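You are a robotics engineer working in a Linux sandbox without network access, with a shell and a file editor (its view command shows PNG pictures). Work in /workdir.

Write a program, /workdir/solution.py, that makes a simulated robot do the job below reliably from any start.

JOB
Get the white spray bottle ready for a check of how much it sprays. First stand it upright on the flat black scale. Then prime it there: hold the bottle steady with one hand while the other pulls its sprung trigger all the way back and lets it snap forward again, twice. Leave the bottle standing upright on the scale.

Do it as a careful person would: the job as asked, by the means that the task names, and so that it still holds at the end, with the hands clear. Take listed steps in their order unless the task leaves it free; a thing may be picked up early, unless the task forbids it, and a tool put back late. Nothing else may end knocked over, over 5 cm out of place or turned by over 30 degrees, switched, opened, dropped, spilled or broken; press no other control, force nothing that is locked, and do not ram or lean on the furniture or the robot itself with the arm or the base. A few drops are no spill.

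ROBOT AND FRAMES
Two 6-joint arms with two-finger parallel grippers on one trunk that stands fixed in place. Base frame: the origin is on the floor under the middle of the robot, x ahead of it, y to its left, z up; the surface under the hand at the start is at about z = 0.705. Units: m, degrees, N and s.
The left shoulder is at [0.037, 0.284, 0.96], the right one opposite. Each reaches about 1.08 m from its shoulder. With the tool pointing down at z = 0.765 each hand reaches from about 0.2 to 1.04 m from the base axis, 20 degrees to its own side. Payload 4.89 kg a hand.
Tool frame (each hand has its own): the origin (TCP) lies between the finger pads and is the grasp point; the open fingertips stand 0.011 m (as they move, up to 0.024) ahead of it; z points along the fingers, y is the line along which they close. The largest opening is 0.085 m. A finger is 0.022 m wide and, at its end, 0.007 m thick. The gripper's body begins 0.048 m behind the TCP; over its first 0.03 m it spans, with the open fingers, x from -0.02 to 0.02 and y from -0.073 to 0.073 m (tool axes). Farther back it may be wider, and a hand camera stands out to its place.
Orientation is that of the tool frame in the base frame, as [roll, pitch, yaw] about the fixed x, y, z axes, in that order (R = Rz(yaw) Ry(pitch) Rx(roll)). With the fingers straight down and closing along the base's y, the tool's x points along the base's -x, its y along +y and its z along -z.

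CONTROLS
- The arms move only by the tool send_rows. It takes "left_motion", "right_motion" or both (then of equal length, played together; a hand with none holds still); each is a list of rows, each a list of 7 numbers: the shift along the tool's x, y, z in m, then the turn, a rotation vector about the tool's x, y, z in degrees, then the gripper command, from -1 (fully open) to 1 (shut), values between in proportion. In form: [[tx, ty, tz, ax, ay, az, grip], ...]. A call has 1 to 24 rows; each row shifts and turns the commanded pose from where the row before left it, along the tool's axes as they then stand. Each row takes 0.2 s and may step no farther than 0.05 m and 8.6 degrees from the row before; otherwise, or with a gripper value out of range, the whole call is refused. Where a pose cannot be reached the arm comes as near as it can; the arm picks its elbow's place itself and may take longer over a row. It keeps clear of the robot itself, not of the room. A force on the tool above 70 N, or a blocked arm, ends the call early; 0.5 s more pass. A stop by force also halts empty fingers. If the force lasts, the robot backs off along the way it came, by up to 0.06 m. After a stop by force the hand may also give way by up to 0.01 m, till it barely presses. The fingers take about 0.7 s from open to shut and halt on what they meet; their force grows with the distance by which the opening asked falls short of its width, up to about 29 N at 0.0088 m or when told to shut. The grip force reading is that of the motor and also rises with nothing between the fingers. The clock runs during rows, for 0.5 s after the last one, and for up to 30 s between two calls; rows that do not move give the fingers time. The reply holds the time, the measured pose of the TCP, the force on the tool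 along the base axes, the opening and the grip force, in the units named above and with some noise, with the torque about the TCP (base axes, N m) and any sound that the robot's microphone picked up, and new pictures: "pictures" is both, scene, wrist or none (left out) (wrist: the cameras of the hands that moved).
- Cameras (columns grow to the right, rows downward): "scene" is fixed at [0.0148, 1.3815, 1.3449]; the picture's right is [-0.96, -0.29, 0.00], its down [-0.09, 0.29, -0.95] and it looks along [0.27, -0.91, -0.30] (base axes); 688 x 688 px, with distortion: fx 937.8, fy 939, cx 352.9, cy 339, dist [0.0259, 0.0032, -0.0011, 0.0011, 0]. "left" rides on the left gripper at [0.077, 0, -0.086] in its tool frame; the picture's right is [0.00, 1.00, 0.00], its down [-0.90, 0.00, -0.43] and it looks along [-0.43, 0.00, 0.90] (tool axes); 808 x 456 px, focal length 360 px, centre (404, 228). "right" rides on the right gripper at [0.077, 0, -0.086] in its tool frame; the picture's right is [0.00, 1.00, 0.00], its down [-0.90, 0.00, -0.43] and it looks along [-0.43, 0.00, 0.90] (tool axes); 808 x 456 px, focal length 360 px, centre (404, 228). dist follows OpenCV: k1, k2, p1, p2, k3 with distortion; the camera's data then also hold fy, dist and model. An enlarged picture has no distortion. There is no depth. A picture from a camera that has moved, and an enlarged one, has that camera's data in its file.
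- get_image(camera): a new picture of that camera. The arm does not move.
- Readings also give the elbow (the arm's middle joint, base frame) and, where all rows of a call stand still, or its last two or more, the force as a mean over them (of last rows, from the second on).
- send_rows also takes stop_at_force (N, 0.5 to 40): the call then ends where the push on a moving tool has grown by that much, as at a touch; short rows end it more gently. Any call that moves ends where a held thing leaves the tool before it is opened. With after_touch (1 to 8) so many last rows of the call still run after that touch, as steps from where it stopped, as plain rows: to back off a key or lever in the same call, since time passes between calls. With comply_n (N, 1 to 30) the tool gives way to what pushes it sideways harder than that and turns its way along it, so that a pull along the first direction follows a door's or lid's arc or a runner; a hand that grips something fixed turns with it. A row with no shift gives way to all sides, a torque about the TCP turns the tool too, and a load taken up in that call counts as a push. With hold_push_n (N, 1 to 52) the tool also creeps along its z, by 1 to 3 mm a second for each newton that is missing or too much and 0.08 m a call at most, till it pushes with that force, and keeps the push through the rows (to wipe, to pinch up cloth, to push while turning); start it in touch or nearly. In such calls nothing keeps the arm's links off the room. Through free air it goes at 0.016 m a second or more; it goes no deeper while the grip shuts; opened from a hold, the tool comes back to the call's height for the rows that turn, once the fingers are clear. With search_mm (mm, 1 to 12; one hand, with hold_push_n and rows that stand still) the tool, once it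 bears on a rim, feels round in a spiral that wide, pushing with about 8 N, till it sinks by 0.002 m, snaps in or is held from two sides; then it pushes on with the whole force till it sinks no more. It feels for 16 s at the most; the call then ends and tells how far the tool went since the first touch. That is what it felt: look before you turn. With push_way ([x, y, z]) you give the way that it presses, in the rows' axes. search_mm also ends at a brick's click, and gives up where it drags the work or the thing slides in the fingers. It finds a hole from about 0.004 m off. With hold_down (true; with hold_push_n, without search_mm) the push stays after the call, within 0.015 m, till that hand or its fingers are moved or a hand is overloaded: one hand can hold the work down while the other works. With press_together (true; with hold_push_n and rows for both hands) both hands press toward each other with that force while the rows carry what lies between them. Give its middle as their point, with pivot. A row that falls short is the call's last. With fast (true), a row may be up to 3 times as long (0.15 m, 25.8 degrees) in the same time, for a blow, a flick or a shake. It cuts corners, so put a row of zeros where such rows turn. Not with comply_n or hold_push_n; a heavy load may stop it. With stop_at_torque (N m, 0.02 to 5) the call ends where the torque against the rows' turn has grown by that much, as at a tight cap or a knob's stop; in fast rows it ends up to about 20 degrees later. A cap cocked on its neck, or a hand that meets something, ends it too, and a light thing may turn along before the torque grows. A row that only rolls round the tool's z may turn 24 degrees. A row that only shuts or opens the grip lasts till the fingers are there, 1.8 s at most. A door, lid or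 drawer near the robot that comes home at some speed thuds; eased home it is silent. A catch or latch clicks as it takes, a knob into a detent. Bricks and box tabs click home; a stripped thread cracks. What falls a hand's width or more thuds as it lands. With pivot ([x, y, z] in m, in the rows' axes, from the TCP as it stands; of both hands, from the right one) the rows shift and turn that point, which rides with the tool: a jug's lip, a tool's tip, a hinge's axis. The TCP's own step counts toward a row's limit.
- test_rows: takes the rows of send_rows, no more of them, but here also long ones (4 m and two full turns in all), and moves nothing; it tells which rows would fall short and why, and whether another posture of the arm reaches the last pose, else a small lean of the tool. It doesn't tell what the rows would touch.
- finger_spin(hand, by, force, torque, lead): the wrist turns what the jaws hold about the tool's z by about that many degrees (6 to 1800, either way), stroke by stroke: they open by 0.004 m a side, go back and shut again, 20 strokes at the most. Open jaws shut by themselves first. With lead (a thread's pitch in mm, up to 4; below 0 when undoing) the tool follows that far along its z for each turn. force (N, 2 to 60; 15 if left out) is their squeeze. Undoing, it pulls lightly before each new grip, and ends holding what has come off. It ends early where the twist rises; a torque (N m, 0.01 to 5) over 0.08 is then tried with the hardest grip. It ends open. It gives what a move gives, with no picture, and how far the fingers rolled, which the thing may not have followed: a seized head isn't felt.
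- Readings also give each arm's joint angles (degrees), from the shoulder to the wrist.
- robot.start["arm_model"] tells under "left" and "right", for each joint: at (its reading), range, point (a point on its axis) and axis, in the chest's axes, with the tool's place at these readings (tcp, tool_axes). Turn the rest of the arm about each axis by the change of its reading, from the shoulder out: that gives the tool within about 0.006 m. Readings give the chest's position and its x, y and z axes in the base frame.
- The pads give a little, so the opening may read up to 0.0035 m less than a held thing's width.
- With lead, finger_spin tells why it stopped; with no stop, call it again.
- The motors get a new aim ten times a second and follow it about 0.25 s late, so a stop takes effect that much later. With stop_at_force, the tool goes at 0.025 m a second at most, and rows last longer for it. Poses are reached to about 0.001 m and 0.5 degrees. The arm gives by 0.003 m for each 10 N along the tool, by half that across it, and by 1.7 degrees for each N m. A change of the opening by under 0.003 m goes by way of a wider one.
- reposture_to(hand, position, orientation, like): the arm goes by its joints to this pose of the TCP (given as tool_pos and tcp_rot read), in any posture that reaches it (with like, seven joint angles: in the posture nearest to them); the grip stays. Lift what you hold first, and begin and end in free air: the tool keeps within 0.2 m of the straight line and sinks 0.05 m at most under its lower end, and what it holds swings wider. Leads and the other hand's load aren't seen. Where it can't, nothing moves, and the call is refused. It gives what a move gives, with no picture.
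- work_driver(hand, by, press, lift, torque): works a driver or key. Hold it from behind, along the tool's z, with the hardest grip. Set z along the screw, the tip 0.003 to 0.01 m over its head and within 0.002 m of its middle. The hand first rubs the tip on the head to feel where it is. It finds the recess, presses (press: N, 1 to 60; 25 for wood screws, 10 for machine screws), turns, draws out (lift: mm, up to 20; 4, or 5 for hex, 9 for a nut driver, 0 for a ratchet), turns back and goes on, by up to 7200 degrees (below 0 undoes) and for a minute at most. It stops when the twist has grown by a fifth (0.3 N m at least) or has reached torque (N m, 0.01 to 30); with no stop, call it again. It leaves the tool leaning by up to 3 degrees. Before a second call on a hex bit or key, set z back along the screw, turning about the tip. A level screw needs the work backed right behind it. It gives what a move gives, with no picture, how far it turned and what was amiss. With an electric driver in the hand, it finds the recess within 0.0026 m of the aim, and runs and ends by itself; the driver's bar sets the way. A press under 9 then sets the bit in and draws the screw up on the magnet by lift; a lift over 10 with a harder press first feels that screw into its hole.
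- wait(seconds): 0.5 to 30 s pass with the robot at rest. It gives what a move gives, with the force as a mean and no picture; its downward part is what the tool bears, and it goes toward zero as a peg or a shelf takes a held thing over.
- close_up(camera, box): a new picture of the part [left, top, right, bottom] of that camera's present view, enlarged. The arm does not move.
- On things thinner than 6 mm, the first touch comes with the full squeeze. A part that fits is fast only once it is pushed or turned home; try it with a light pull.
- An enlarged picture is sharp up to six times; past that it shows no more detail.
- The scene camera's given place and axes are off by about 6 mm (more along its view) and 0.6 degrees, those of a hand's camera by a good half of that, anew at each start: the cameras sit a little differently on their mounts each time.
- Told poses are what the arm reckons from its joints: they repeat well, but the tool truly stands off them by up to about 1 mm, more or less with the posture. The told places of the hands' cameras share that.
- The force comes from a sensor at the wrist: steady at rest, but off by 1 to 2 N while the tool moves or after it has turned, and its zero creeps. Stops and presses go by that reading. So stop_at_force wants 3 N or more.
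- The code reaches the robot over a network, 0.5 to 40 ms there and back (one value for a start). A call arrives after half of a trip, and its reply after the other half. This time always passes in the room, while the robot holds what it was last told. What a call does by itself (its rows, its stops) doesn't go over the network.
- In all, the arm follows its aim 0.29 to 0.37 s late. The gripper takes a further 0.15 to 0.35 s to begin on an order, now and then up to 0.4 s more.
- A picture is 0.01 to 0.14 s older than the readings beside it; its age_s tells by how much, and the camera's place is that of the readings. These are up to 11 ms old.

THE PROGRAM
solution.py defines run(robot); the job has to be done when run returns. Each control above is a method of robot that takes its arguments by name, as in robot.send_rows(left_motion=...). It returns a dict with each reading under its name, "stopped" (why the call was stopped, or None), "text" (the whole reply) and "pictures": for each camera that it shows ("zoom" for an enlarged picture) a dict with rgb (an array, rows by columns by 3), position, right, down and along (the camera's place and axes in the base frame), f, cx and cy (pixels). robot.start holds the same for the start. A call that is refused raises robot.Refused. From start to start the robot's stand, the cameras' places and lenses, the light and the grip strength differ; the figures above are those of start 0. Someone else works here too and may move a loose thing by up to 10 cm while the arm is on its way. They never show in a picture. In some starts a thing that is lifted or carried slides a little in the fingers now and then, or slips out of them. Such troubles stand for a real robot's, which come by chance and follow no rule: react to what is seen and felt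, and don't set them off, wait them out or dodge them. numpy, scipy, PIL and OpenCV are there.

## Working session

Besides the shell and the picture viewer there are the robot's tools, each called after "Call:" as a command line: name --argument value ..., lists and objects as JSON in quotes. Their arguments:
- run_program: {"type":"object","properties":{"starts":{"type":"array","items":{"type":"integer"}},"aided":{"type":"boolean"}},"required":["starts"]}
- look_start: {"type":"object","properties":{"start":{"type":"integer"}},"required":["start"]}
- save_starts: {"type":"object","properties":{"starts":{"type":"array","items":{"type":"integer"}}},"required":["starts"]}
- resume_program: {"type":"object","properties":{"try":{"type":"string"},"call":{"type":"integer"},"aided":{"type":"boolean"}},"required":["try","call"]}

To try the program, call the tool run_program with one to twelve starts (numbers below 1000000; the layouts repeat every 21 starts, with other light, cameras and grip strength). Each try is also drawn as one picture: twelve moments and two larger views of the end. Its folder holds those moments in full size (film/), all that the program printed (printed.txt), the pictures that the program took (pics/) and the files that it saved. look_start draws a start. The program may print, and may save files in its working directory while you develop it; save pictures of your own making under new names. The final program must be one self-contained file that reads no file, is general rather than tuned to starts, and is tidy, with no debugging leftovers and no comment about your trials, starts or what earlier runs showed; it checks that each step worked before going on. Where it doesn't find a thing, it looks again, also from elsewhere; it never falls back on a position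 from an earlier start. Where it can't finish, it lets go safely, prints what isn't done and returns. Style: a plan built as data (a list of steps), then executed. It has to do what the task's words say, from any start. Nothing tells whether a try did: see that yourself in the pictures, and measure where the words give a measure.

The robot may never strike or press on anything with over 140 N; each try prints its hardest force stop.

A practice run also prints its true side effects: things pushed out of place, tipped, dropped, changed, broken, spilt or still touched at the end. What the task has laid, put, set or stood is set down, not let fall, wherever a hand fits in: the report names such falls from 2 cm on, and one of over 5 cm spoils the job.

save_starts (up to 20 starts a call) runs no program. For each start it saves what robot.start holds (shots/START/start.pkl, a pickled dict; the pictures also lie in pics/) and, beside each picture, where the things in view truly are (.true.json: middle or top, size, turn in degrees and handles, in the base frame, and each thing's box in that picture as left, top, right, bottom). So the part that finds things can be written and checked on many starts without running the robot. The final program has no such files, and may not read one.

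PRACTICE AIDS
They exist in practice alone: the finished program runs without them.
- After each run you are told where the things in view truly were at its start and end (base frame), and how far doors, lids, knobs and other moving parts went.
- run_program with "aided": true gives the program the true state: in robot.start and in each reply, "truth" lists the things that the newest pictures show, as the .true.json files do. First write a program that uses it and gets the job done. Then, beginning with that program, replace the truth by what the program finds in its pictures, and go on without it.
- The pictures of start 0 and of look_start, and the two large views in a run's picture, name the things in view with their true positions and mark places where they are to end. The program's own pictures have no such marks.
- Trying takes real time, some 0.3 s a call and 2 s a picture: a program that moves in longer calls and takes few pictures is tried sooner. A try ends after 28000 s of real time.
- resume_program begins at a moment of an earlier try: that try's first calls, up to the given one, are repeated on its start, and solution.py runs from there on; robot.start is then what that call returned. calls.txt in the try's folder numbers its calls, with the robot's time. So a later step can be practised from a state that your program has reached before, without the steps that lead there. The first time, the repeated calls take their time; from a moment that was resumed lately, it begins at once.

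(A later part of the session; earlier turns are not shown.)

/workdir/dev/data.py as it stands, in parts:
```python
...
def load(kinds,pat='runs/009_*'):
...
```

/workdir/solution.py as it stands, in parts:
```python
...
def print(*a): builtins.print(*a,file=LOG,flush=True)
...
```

View /workdir/pics/a.png

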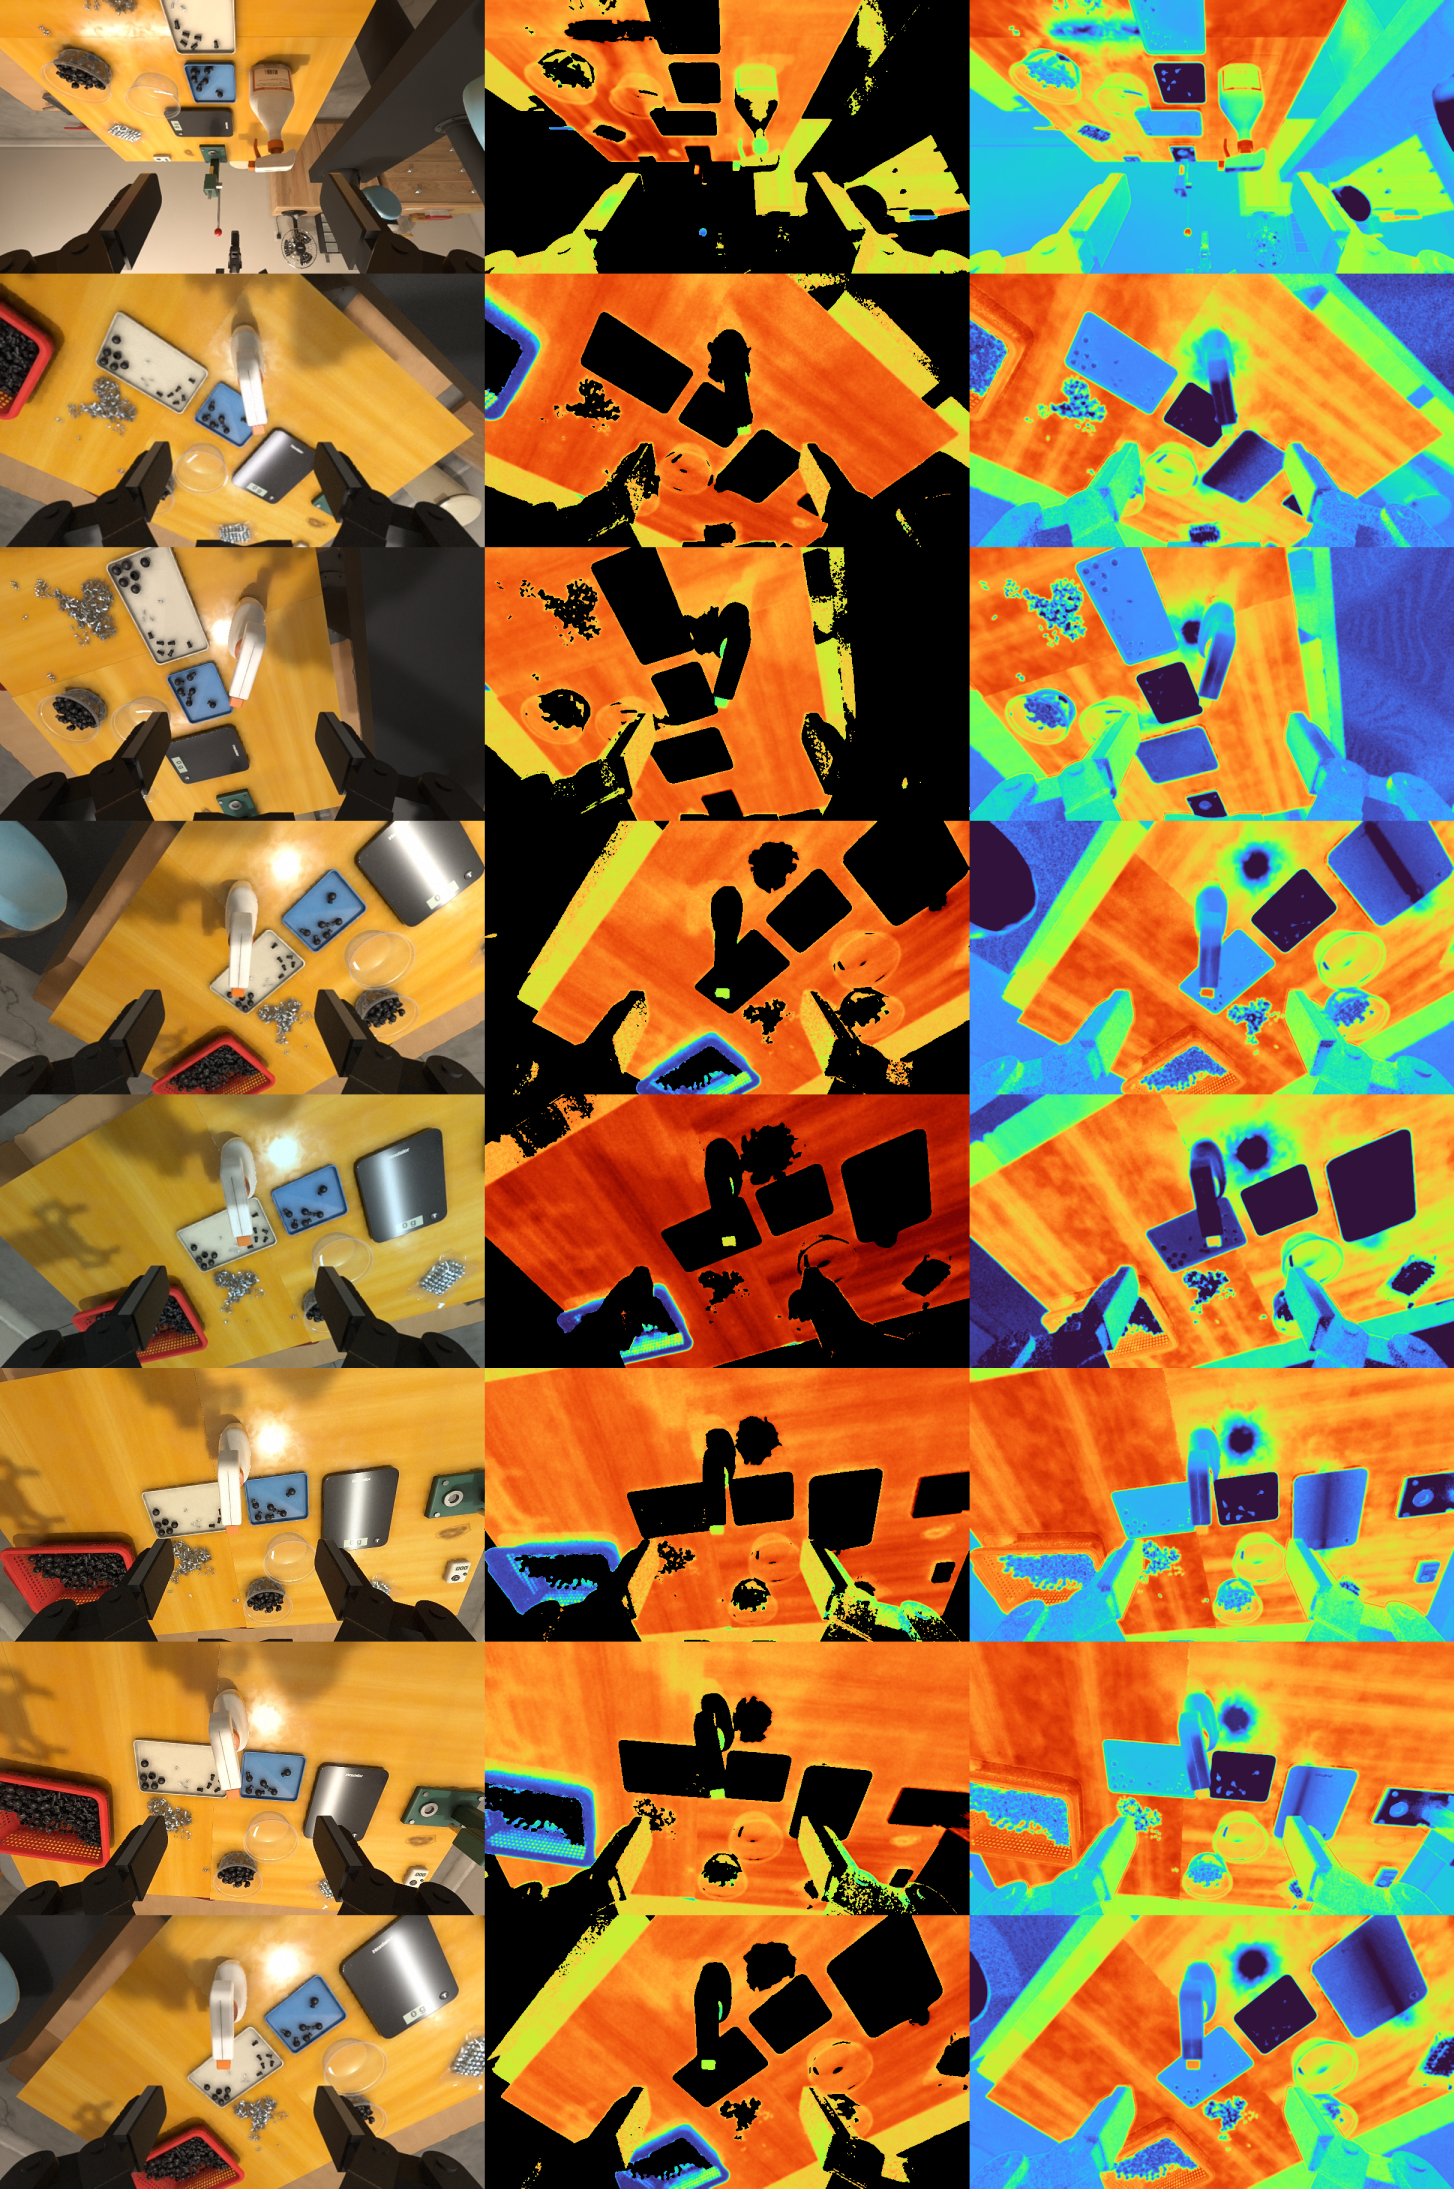

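```bash
cd /workdir; ls; cat dev/base.py; cat dev/data.py; ls runs
```

```text
dev
lst.py
pics
runs
shots
solution.py
start0
import numpy as np, pickle
from scipy.spatial.transform import Rotation as Rot

def frame(az, dip):
    """tool z at azimuth az, dip below horizontal; camera on the low/near side"""
    a, d = np.radians(az), np.radians(dip)
    z = np.array([np.cos(a)*np.cos(d), np.sin(a)*np.cos(d), -np.sin(d)])
    y = np.array([-np.sin(a), np.cos(a), 0.0])
    return np.column_stack([np.cross(y, z), y, z])

class Rig:
    def __init__(s, robot):
        s.r = robot; s.last = robot.start; s.grip = {h: 1.0 if s.last[h+'_opening']<0.06 else -1.0 for h in ('left','right')}
        s.n=0
    def pose(s, h):
        return np.array(s.last[h+'_tool_pos']), Rot.from_euler('xyz', s.last[h+'_tcp_rot'], degrees=True).as_matrix()
    def rows(s, h, p, R, step=0.04, turn=8.0, n=None):
        p0, R0 = s.pose(h)
        if R is None: R = R0
        rv = Rot.from_matrix(R0.T@R).as_rotvec()
        n = n or max(1, int(np.ceil(max(np.linalg.norm(p-p0)/step, np.degrees(np.linalg.norm(rv))/turn))))
        out = []
        for i in range(n):
            Ri = R0@Rot.from_rotvec(rv*i/n).as_matrix()
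            out.append([*(Ri.T@(p-p0)/n), *np.degrees(rv/n), s.grip[h]])
        return [[float(v) for v in r] for r in out]
    def send(s, h, rows, **k):
        s.last = s.r.send_rows(**{h+'_motion': rows}, **k)
        s.show(h)
        return s.last
    def show(s,h):
        L = s.last
        extra=[l for l in L['text'].split('\n') if not l.startswith(('left_','right_','chest','time','left joints','right joints','stopped'))]
        print(L['time'], h, L[h+'_tool_pos'], L[h+'_tcp_rot'], 'F', L[h+'_contact_force'], 'T', L[h+'_wrist_torque'], 'op', L[h+'_opening'], L[h+'_gripper_force'], L[h+'_joint angles'], L['stopped'], [e[:200] for e in extra])
    def move(s, h, p, R=None, step=0.04, turn=8.0, pictures=None, **k):
        rows = s.rows(h, np.array(p, float), R, step, turn)
        while rows:
            kk=dict(k)
            if len(rows)<=24 and pictures: kk['pictures']=pictures
            s.send(h, rows[:24], **kk); rows = rows[24:]
            if s.last['stopped']: break
        return s.last
    def set_grip(s, h, g, **k):
        s.grip[h] = g
        return s.send(h, [[0,0,0,0,0,0,g]]*2, **k)
    def snap(s, cam, name):
        r = s.r.get_image(camera=cam)
        pickle.dump(r, open(f'{name}.pkl','wb'))
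        for t in r.get('truth',[]):
            if 'spray' in t['name']: print('   ',name, {k:v for k,v in t.items() if k in('name','centre','yaw','tilt','now','pivot')})
        return r
def thing(r, name):
    for t in r['truth']:
        if t['name'] == name: return t
import pickle,glob,re,numpy as np
from scipy.spatial.transform import Rotation as Rot
def truth(r):
    T={}
    for t in r.get('truth',[]): T.setdefault(t['name'],t)
    b=T.get('spray bottle')
    if b is None: return None,T
    a=np.radians(b['yaw']+180)
    return dict(foot=np.array([b['centre'][0]-0.003*np.cos(a), b['centre'][1]-0.003*np.sin(a), b['centre'][2]-0.135]), yaw=(b['yaw']+360)%360-180, tilt=b['tilt']),T
def load(kinds,pat='runs/009_*'):
    for f in sorted(glob.glob(f'/workdir/{pat}/d*.pkl')):
        k=re.search(r'd\d+_(\w+).pkl',f)[1]
        if k not in kinds: continue
        r=pickle.load(open(f,'rb')); b,T=truth(r)
        if b is None or b['tilt']>20: continue
        (h,p),=r['pictures'].items()
        yield f.split('runs/')[1],h,p,r['state'],b,T
003_start9
004_start9
005_start0
005_start1
005_start10
005_start11
005_start12
005_start2
005_start3
005_start4
005_start5
005_start6
005_start7
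005_start8
006_start0
006_start11
006_start7
007_start9
008_start9
009_start0
009_start11
009_start13
009_start14
009_start15
009_start16
009_start17
009_start7
```

```bash
cd /workdir; cat dev/e6.py; cat dev/mont.py; cat dev/lg.py; ls runs/009_start0
```

```text
import builtins
LOG=open('log.txt','w')
def print(*a): builtins.print(*a,file=LOG,flush=True)
def bot(g):
    b=thing(g.last,'spray bottle')
    if b is None:
        b=thing(g.r.get_image(camera='scene'),'spray bottle')
    a=np.radians(b['yaw']+180)
    print('    bottle',b['centre'],b['yaw'],b['tilt'],b['foot_top_z'], 'pan',(thing(g.last,'kitchen scale pan') or {}).get('top'))
    return np.array([b['centre'][0]-0.003*np.cos(a), b['centre'][1]-0.003*np.sin(a), b['centre'][2]-0.135]), (b['yaw']+360)%360-180
def run(robot):
    g = Rig(robot)
    rng=np.random.default_rng(int(robot.start['left_tool_pos'][0]*1e4))
    pan = np.array(thing(robot.start, 'kitchen scale pan')['top'])
    n=[0]
    def snap(cam,kind):
        r=robot.get_image(camera=cam); r['state']={k:v for k,v in g.last.items() if k not in('pictures','truth')}
        pickle.dump(r,open(f'd{n[0]:02d}_{kind}.pkl','wb')); n[0]+=1
    U=lambda a,b: rng.uniform(a,b)
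    g.move('right', [0.5,-0.40,1.10], frame(90, 55))
    snap('right','watch')
    x0=pan[0]-0.197; y0=pan[1]-0.235
    goals=[([x0+U(-0.02,0.015),y0+U(-0.1,-0.02)],U(-70,70),0.705),([x0+U(-0.02,0.02),y0+U(0.05,0.25)],U(-80,80),0.705),(pan[:2],-35,0.723)]
    for k,(goal,gy,gz) in enumerate(goals):
      for attempt in range(6):
        B,yaw=bot(g)
        if attempt==0:
            g.move('left', B+[U(-.02,.02),U(-.02,.02),0.40], frame(yaw+U(-20,20), 90)); snap('left','high')
            B,yaw=bot(g)
            g.move('left', B+[U(-.015,.015),U(-.015,.015),0.325], frame(yaw+U(-10,10), 90)); snap('left','hover')
        else: g.move('left', B+[0,0,0.325], frame(yaw, 90))
        B,yaw=bot(g)
        H=0.253+(U(0.003,0.01) if k==1 else 0); dx=U(-.005,.005)
        a=np.radians(yaw)
        g.move('left', B+[dx*np.cos(a),dx*np.sin(a),H], frame(yaw, 90), step=0.02); snap('left','open')
        g.set_grip('left', 1.0); snap('left','shut')
        p,_=g.pose('left'); z=0.705+H+(0.028 if k==2 else 0.02)
        g.move('left',[p[0],p[1],z],step=0.008); b,_=bot(g); snap('left','held')
        ways=[(goal,gy)] if k<2 else [([p[0],pan[1]],0),([(p[0]+pan[0])/2,pan[1]],0),(goal,gy)]
        ok=z-H-b[2]<0.005
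        for w,y in ways:
            while ok:
                p,R=g.pose('left'); d=np.array(w)-p[:2]; f=min(1,0.045/max(np.linalg.norm(d),1e-6))
                y0_=np.degrees(np.arctan2(-R[1,0],-R[0,0]))
                r=g.move('left',[*(p[:2]+d*f),z],frame(y0_+f*(y-y0_),90),step=0.01,turn=5,stop_at_force=4); b,_=bot(g)
                ok=z-H-b[2]<0.005 and not r['stopped']
                if f==1: break
            snap('left','held')
            if not ok: break
        p,_=g.pose('left'); b,_=bot(g)
        sup=0.723 if b[0]>pan[0]-0.092-0.05 else 0.705
        g.move('left',p-[0,0,b[2]-sup+0.002],step=0.003); bot(g)
        g.set_grip('left',-1.0); bot(g)
        g.move('left',[p[0],p[1],1.08])
        if ok: break
      snap('right','watch')
    B,yaw=bot(g)
    snap('left','high')
    g.move('left', B+[0,0,0.325], frame(yaw, 90)); snap('left','hover')
    g.move('left', B+[0,0,0.253], frame(yaw, 90), step=0.02); snap('left','open')
    g.set_grip('left', 1.0); snap('left','shut')
    a=np.radians(yaw); u=np.array([np.cos(a),np.sin(a),0]); v=np.array([-u[1],u[0],0])
    g.grip['right']=1.0
    R=frame(yaw+90,12)
    P=B+0.076*u+[0,0,0.211]-0.005*v
    g.move('right', P-0.14*v+[0,0,0.04], frame(yaw+90,25))
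    g.move('right', P-0.06*v, R); snap('right','front')
    g.move('right', P, R, step=0.01); snap('right','trig')
    g.move('right', P-0.05*u, R, step=0.004, stop_at_force=18); snap('right','trig')
    g.send('right',[[0,0,0,0,0,0,1]]*3); g.show('left'); print(thing(g.last,'spray bottle trigger'))
    g.send('right',[[0,-0.06,0,0,0,0,1]],fast=True); snap('right','trig'); bot(g)
import sys,pickle
from PIL import Image
out,cols=sys.argv[1],int(sys.argv[2])
ims=[]
for f in sys.argv[3:]:
    if f.endswith('.pkl'):
        r=pickle.load(open(f,'rb')); ims+= [Image.fromarray(p['rgb']) for p in r['pictures'].values()]
    else: ims.append(Image.open(f))
w=max(i.width for i in ims);h=max(i.height for i in ims)
W=Image.new('RGB',(cols*w,h*((len(ims)+cols-1)//cols)))
for k,i in enumerate(ims): W.paste(i,((k%cols)*w,(k//cols)*h))
if W.width>2000: W=W.resize((2000,int(W.height*2000/W.width)),Image.LANCZOS)
W.save(out)
import re,sys
def parse(f):
    out=[]
    for l in open(f):
        m=re.match(r'([\d.]+) (left|right) \[(.*?)\] \[(.*?)\] F \[(.*?)\] T \[(.*?)\] op ([\d.]+) ([-\d.]+) \[.*?\] (.*)',l)
        if m:
            p=[int(round(float(v)*1000)) for v in m[3].split(',')]
            out.append(f"{m[1]} {m[2][0]} {p} y{float(m[4].split(',')[2]):.0f} F[{m[5]}] o{float(m[7])*1000:.0f} {m[9].replace('None []','').replace('the force on the tool changed by as much as was asked','FORCE')[:int(sys.argv[4]) if len(sys.argv)>4 else 44]}".replace(', ',' '))
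        elif l.startswith('    bottle'):
            m=re.match(r'    bottle \[(.*?)\] ([-\d.]+) (\d+)',l); p=[int(round(float(v)*1000)) for v in m[1].split(',')]
            s=f" | b {p[0]} {p[1]} z{p[2]-840} y{float(m[2]):.0f} t{m[3]}"
            if out and not out[-1].endswith(s): out[-1]+=s
    return out
L=parse(sys.argv[1])
if sys.argv[2]=='tip':
    i=next(i for i,l in enumerate(L) if re.search(r' t[1-9]\d',l)); print('\n'.join(L[i-int(sys.argv[3]):i+2]))
else: print('\n'.join(L[int(sys.argv[2]):int(sys.argv[3]) or None]))
calls.txt
d00_watch.pkl
d01_high.pkl
d02_hover.pkl
d03_open.pkl
d04_shut.pkl
d05_held.pkl
d06_held.pkl
d07_open.pkl
d08_shut.pkl
d09_held.pkl
d10_held.pkl
d11_watch.pkl
d12_high.pkl
d13_hover.pkl
d14_open.pkl
d15_shut.pkl
d16_held.pkl
d17_held.pkl
d18_watch.pkl
d19_high.pkl
d20_hover.pkl
d21_open.pkl
d22_shut.pkl
d23_held.pkl
d24_held.pkl
d25_open.pkl
d26_shut.pkl
d27_held.pkl
d28_held.pkl
d29_held.pkl
d30_open.pkl
d31_shut.pkl
d32_held.pkl
d33_held.pkl
d34_open.pkl
d35_shut.pkl
d36_held.pkl
d37_held.pkl
d38_open.pkl
d39_shut.pkl
d40_held.pkl
d41_held.pkl
d42_open.pkl
d43_shut.pkl
d44_held.pkl
d45_held.pkl
d46_watch.pkl
d47_high.pkl
d48_hover.pkl
d49_open.pkl
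d50_shut.pkl
d51_front.pkl
d52_trig.pkl
d53_trig.pkl
d54_trig.pkl
film
film.png
log.txt
pics
printed.txt
solution.py
```

```bash
cd /workdir; R=runs/009_start13; ls $R | tr '\n' ' '; python3 dev/mont.py /tmp/m.png 2 $R/d00_watch.pkl $R/d01_high.pkl $R/d02_hover.pkl $R/d03_open.pkl $R/d04_shut.pkl $R/d05_held.pkl
```

```text
calls.txt d00_watch.pkl d01_high.pkl d02_hover.pkl d03_open.pkl d04_shut.pkl d05_held.pkl d06_held.pkl d07_open.pkl d08_shut.pkl d09_held.pkl d10_held.pkl d11_open.pkl d12_shut.pkl d13_held.pkl d14_held.pkl d15_watch.pkl d16_high.pkl d17_hover.pkl d18_open.pkl d19_shut.pkl d20_held.pkl d21_held.pkl d22_open.pkl d23_shut.pkl d24_held.pkl d25_held.pkl d26_open.pkl d27_shut.pkl d28_held.pkl d29_held.pkl d30_watch.pkl d31_high.pkl d32_hover.pkl d33_open.pkl d34_shut.pkl d35_held.pkl d36_held.pkl d37_open.pkl d38_shut.pkl d39_held.pkl d40_held.pkl d41_open.pkl d42_shut.pkl d43_held.pkl d44_held.pkl d45_held.pkl d46_held.pkl d47_watch.pkl d48_high.pkl d49_hover.pkl d50_open.pkl d51_shut.pkl d52_front.pkl d53_trig.pkl d54_trig.pkl d55_trig.pkl film film.png log.txt pics printed.txt solution.py 
```

View /tmp/m.png

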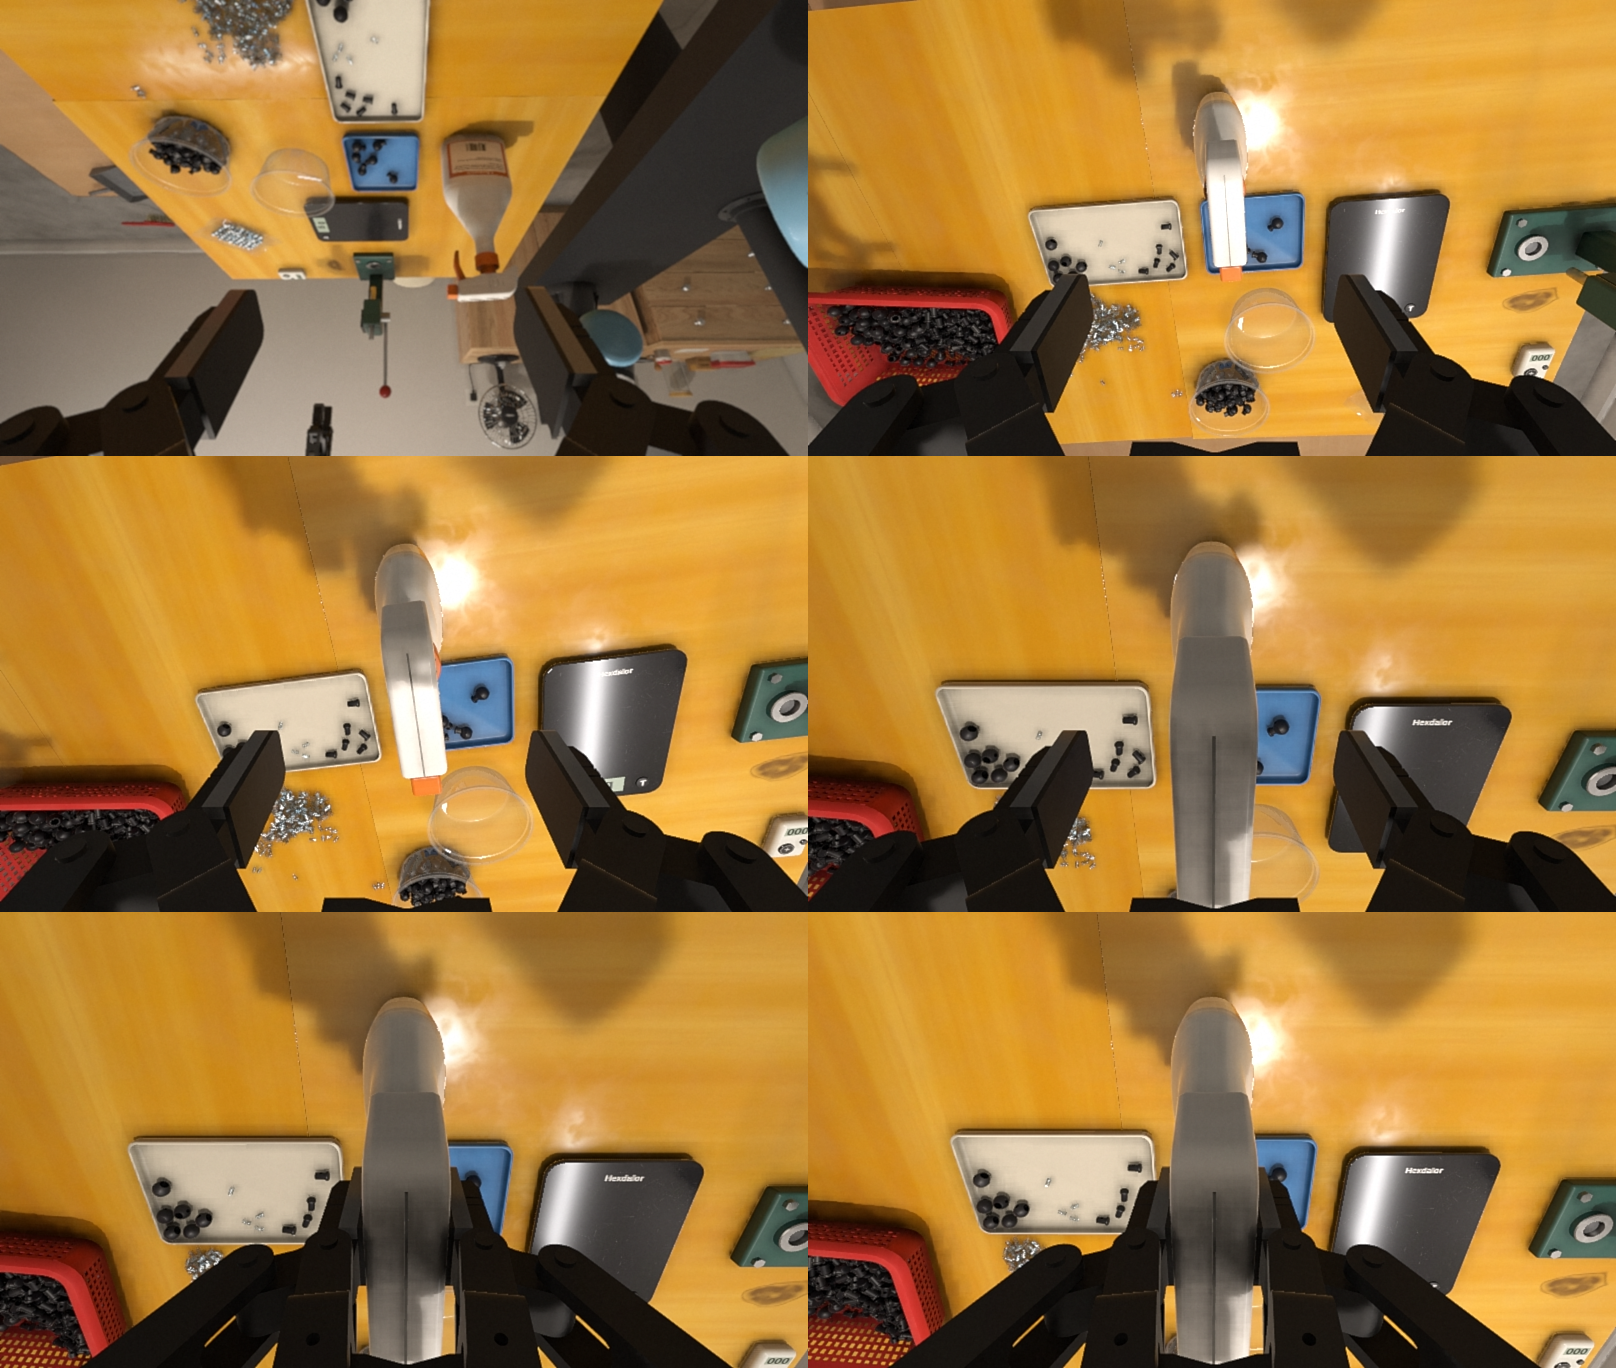

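```bash
cd /workdir
python3 - <<'E'
import pickle
r=pickle.load(open('shots/3/start.pkl','rb'))
print(r.keys())
for k,p in r['pictures'].items(): print(k,{a:(b if a!='rgb' else b.shape) for a,b in p.items()})
r=pickle.load(open('runs/009_start13/d04_shut.pkl','rb'))
print(r.keys()); print(r['state']); 
for t in r['truth']: print(t)
import glob
for n in range(12):
    r=pickle.load(open(f'shots/{n}/start.pkl','rb'))
    print(n,[(k,p['rgb'].shape[:2],round(p['f']),p.get('model'),p.get('dist')) for k,p in r['pictures'].items()], r['chest position'])
E
```

```text
dict_keys(['stopped', 'text', 'time', 'left_tool_pos', 'left_tcp_rot', 'left_contact_force', 'left_wrist_torque', 'left_opening', 'left_gripper_force', 'left_joint angles', 'left_elbow', 'right_tool_pos', 'right_tcp_rot', 'right_contact_force', 'right_wrist_torque', 'right_opening', 'right_gripper_force', 'right_joint angles', 'right_elbow', 'chest position', 'chest axes', 'pictures', 'arm_model'])
scene {'position': array([ 0.4161, -0.7871,  1.0595]), 'right': array([0.9999, 0.0119, 0.    ]), 'down': array([ 0.002 , -0.1658, -0.9862]), 'along': array([-0.0117,  0.9861, -0.1659]), 'f': 832.0, 'cx': 352.9, 'cy': 339.0, 'fy': 833.1, 'dist': array([ 0.0259,  0.0032, -0.0011,  0.0011,  0.    ]), 'model': 'radial', 'age_s': 0.107, 'rgb': (688, 688, 3)}
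right {'position': array([ 0.4516, -0.3079,  1.1427]), 'right': array([-0.0013,  1.    ,  0.0015]), 'down': array([9.028e-01, 5.000e-04, 4.301e-01]), 'along': array([ 0.4301,  0.002 , -0.9028]), 'f': 359.9, 'cx': 404.0, 'cy': 228.0, 'age_s': 0.02, 'rgb': (456, 808, 3)}
left {'position': array([0.4705, 0.2612, 1.1059]), 'right': array([-1.e-04,  1.e+00, -2.e-04]), 'down': array([9.026e-01, 2.000e-04, 4.306e-01]), 'along': array([ 4.306e-01, -1.000e-04, -9.026e-01]), 'f': 359.9, 'cx': 404.0, 'cy': 228.0, 'age_s': 0.033, 'rgb': (456, 808, 3)}
dict_keys(['stopped', 'text', 'taken', 'truth', 'pictures', 'state'])
{'stopped': None, 'text': "time: 10.6\nleft_tool_pos: [0.3788, -0.0501, 0.9581]\nleft_tcp_rot: [179.8, 0.3, 180.0]\nleft_contact_force: [-0.2, -0.2, -0.2]\nleft_mean force: [0.18, -0.23, -0.03]\nleft_wrist_torque: [0.06, 0.02, -0.02]\nleft_opening: 0.024\nleft_gripper_force: 24.8\nleft_joint angles: [42.3, 13.6, 0.0, 102.6, 116.3, 90.3, 42.3]\nleft_elbow: [0.129, 0.3469, 1.373]\nright_tool_pos: [0.4997, -0.4002, 1.1003]\nright_tcp_rot: [179.8, 35.1, -90.3]\nright_contact_force: [-1.9, 1.3, -4.4]\nright_mean force: [-1.99, 1.16, -4.44]\nright_wrist_torque: [0.17, -0.3, -0.21]\nright_opening: 0.0853\nright_gripper_force: 0.0\nright_joint angles: [-32.3, -6.4, 0.0, 103.6, 76.7, 60.9, -127.4]\nright_elbow: [0.024, -0.3888, 1.3819]\nleft joints allow a turn about the tool's z of: [210.0, -130.0]\nchest position: [0.0002, -0.0001, 0.9599]\nchest axes: [[1.0, 0.0, 0.0], [0.0, 1.0, 0.0], [0.0, 0.0, 1.0]]", 'time': 10.6, 'left_tool_pos': [0.3788, -0.0501, 0.9581], 'left_tcp_rot': [179.8, 0.3, 180.0], 'left_contact_force': [-0.2, -0.2, -0.2], 'left_mean force': [0.18, -0.23, -0.03], 'left_wrist_torque': [0.06, 0.02, -0.02], 'left_opening': 0.024, 'left_gripper_force': 24.8, 'left_joint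 angles': [42.3, 13.6, 0.0, 102.6, 116.3, 90.3, 42.3], 'left_elbow': [0.129, 0.3469, 1.373], 'right_tool_pos': [0.4997, -0.4002, 1.1003], 'right_tcp_rot': [179.8, 35.1, -90.3], 'right_contact_force': [-1.9, 1.3, -4.4], 'right_mean force': [-1.99, 1.16, -4.44], 'right_wrist_torque': [0.17, -0.3, -0.21], 'right_opening': 0.0853, 'right_gripper_force': 0.0, 'right_joint angles': [-32.3, -6.4, 0.0, 103.6, 76.7, 60.9, -127.4], 'right_elbow': [0.024, -0.3888, 1.3819], "left joints allow a turn about the tool's z of": [210.0, -130.0], 'chest position': [0.0002, -0.0001, 0.9599], 'chest axes': [[1.0, 0.0, 0.0], [0.0, 1.0, 0.0], [0.0, 0.0, 1.0]]}
{'name': 'spray bottle', 'centre': [0.382, -0.05, 0.84], 'size': [0.111, 0.058, 0.27], 'yaw': 180.0, 'tilt': 0, 'foot_top_z': [0.705, 0.975]}
{'name': 'kitchen scale pan', 'top': [0.577, 0.185, 0.723], 'size': [0.146, 0.14], 'yaw': 90.0}
{'name': 'spray bottle trigger', 'centre': [0.419, -0.05, 0.93], 'handles': [[0.426, -0.05, 0.925]], 'moves': 'turns', 'axis': [0.0, 1.0, 0.0], 'pivot': [0.415, -0.05, 0.953], 'now': -0.0, 'shut_open': [0.0, 20.0]}
{'name': 'cord lock button', 'centre': [0.527, -0.068, 0.715], 'handles': [[0.524, -0.069, 0.714]], 'moves': 'slides', 'axis': [0.91, 0.33, 0.23], 'now': -0.0, 'shut_open': [0.0, 0.004]}
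{'name': 'cord lock', 'centre': [0.514, 0.026, 0.718], 'size': [0.018, 0.017, 0.015], 'yaw': 40.0, 'tilt': 103, 'foot_top_z': [0.708, 0.728]}
{'name': 'cord lock', 'centre': [0.538, -0.064, 0.718], 'size': [0.018, 0.017, 0.015], 'yaw': -70.0, 'tilt': 103, 'foot_top_z': [0.708, 0.728]}
{'name': 'lock plunger', 'centre': [0.508, -0.138, 0.714], 'size': [0.011, 0.01, 0.015], 'yaw': -177.0, 'tilt': 83, 'foot_top_z': [0.708, 0.72]}
{'name': 'cord lock button', 'centre': [0.522, 0.017, 0.715], 'handles': [[0.524, 0.014, 0.714]], 'moves': 'slides', 'axis': [-0.63, 0.75, 0.23], 'now': -0.0, 'shut_open': [0.0, 0.004]}
{'name': 'cord lock', 'centre': [0.548, -0.028, 0.718], 'size': [0.018, 0.017, 0.015], 'yaw': 130.0, 'tilt': 103, 'foot_top_z': [0.708, 0.728]}
{'name': 'blue sample tray', 'centre': [0.532, -0.01, 0.712], 'size': [0.15, 0.125, 0.014], 'yaw': 90.0, 'tilt': 0, 'foot_top_z': [0.705, 0.719]}
{'name': 'cord lock button', 'centre': [0.557, -0.02, 0.715], 'handles': [[0.56, -0.018, 0.714]], 'moves': 'slides', 'axis': [-0.75, -0.63, 0.23], 'now': -0.0, 'shut_open': [0.0, 0.004]}
{'name': 'cord lock button', 'centre': [0.562, -0.056, 0.715], 'handles': [[0.559, -0.054, 0.714]], 'moves': 'slides', 'axis': [0.84, -0.49, 0.23], 'now': -0.0, 'shut_open': [0.0, 0.004]}
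{'name': 'cord lock', 'centre': [0.572, -0.062, 0.718], 'size': [0.018, 0.017, 0.015], 'yaw': -120.0, 'tilt': 103, 'foot_top_z': [0.708, 0.728]}
{'name': 'cord lock button', 'centre': [0.566, -0.009, 0.715], 'handles': [[0.565, -0.012, 0.714]], 'moves': 'slides', 'axis': [0.33, 0.91, 0.23], 'now': -0.0, 'shut_open': [0.0, 0.004]}
{'name': 'cord lock', 'centre': [0.576, -0.037, 0.718], 'size': [0.018, 0.017, 0.015], 'yaw': -175.0, 'tilt': 103, 'foot_top_z': [0.708, 0.728]}
{'name': 'cord lock', 'centre': [0.57, 0.002, 0.718], 'size': [0.018, 0.017, 0.015], 'yaw': -20.0, 'tilt': 103, 'foot_top_z': [0.708, 0.728]}
0 [('scene', (688, 688), 938, 'radial', array([ 0.0259,  0.0032, -0.0011,  0.0011,  0.    ])), ('right', (456, 808), 360, None, None), ('left', (456, 808), 360, None, None)] [0.0, -0.0, 0.9601]
1 [('scene', (688, 688), 774, 'radial', array([ 0.0259,  0.0032, -0.0011,  0.0011,  0.    ])), ('right', (456, 808), 360, None, None), ('left', (456, 808), 360, None, None)] [-0.0001, 0.0001, 0.9598]
2 [('scene', (688, 688), 672, 'radial', array([ 0.0259,  0.0032, -0.0011,  0.0011,  0.    ])), ('right', (456, 808), 360, None, None), ('left', (456, 808), 360, None, None)] [0.0001, -0.0, 0.9601]
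3 [('scene', (688, 688), 832, 'radial', array([ 0.0259,  0.0032, -0.0011,  0.0011,  0.    ])), ('right', (456, 808), 360, None, None), ('left', (456, 808), 360, None, None)] [-0.0, -0.0, 0.9599]
4 [('scene', (688, 688), 694, 'radial', array([ 0.0259,  0.0032, -0.0011,  0.0011,  0.    ])), ('right', (456, 808), 360, None, None), ('left', (456, 808), 360, None, None)] [-0.0, -0.0002, 0.96]
5 [('scene', (688, 688), 702, 'radial', array([ 0.0259,  0.0032, -0.0011,  0.0011,  0.    ])), ('right', (456, 808), 360, None, None), ('left', (456, 808), 360, None, None)] [-0.0001, -0.0002, 0.96]
6 [('scene', (688, 688), 643, 'radial', array([ 0.0259,  0.0032, -0.0011,  0.0011,  0.    ])), ('right', (456, 808), 360, None, None), ('left', (456, 808), 360, None, None)] [0.0001, -0.0, 0.9599]
7 [('scene', (688, 688), 938, 'radial', array([ 0.0259,  0.0032, -0.0011,  0.0011,  0.    ])), ('right', (456, 808), 360, None, None), ('left', (456, 808), 360, None, None)] [-0.0, -0.0001, 0.9599]
8 [('scene', (688, 688), 666, 'radial', array([ 0.0259,  0.0032, -0.0011,  0.0011,  0.    ])), ('right', (456, 808), 360, None, None), ('left', (456, 808), 360, None, None)] [-0.0001, -0.0001, 0.96]
9 [('scene', (688, 688), 758, 'radial', array([ 0.0259,  0.0032, -0.0011,  0.0011,  0.    ])), ('right', (456, 808), 360, None, None), ('left', (456, 808), 360, None, None)] [-0.0, -0.0, 0.9601]
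10 [('scene', (688, 688), 680, 'radial', array([ 0.0259,  0.0032, -0.0011,  0.0011,  0.    ])), ('right', (456, 808), 360, None, None), ('left', (456, 808), 360, None, None)] [-0.0, 0.0001, 0.9599]
11 [('scene', (688, 688), 927, 'radial', array([ 0.0259,  0.0032, -0.0011,  0.0011,  0.    ])), ('right', (456, 808), 360, None, None), ('left', (456, 808), 360, None, None)] [0.0001, 0.0002, 0.96]
```

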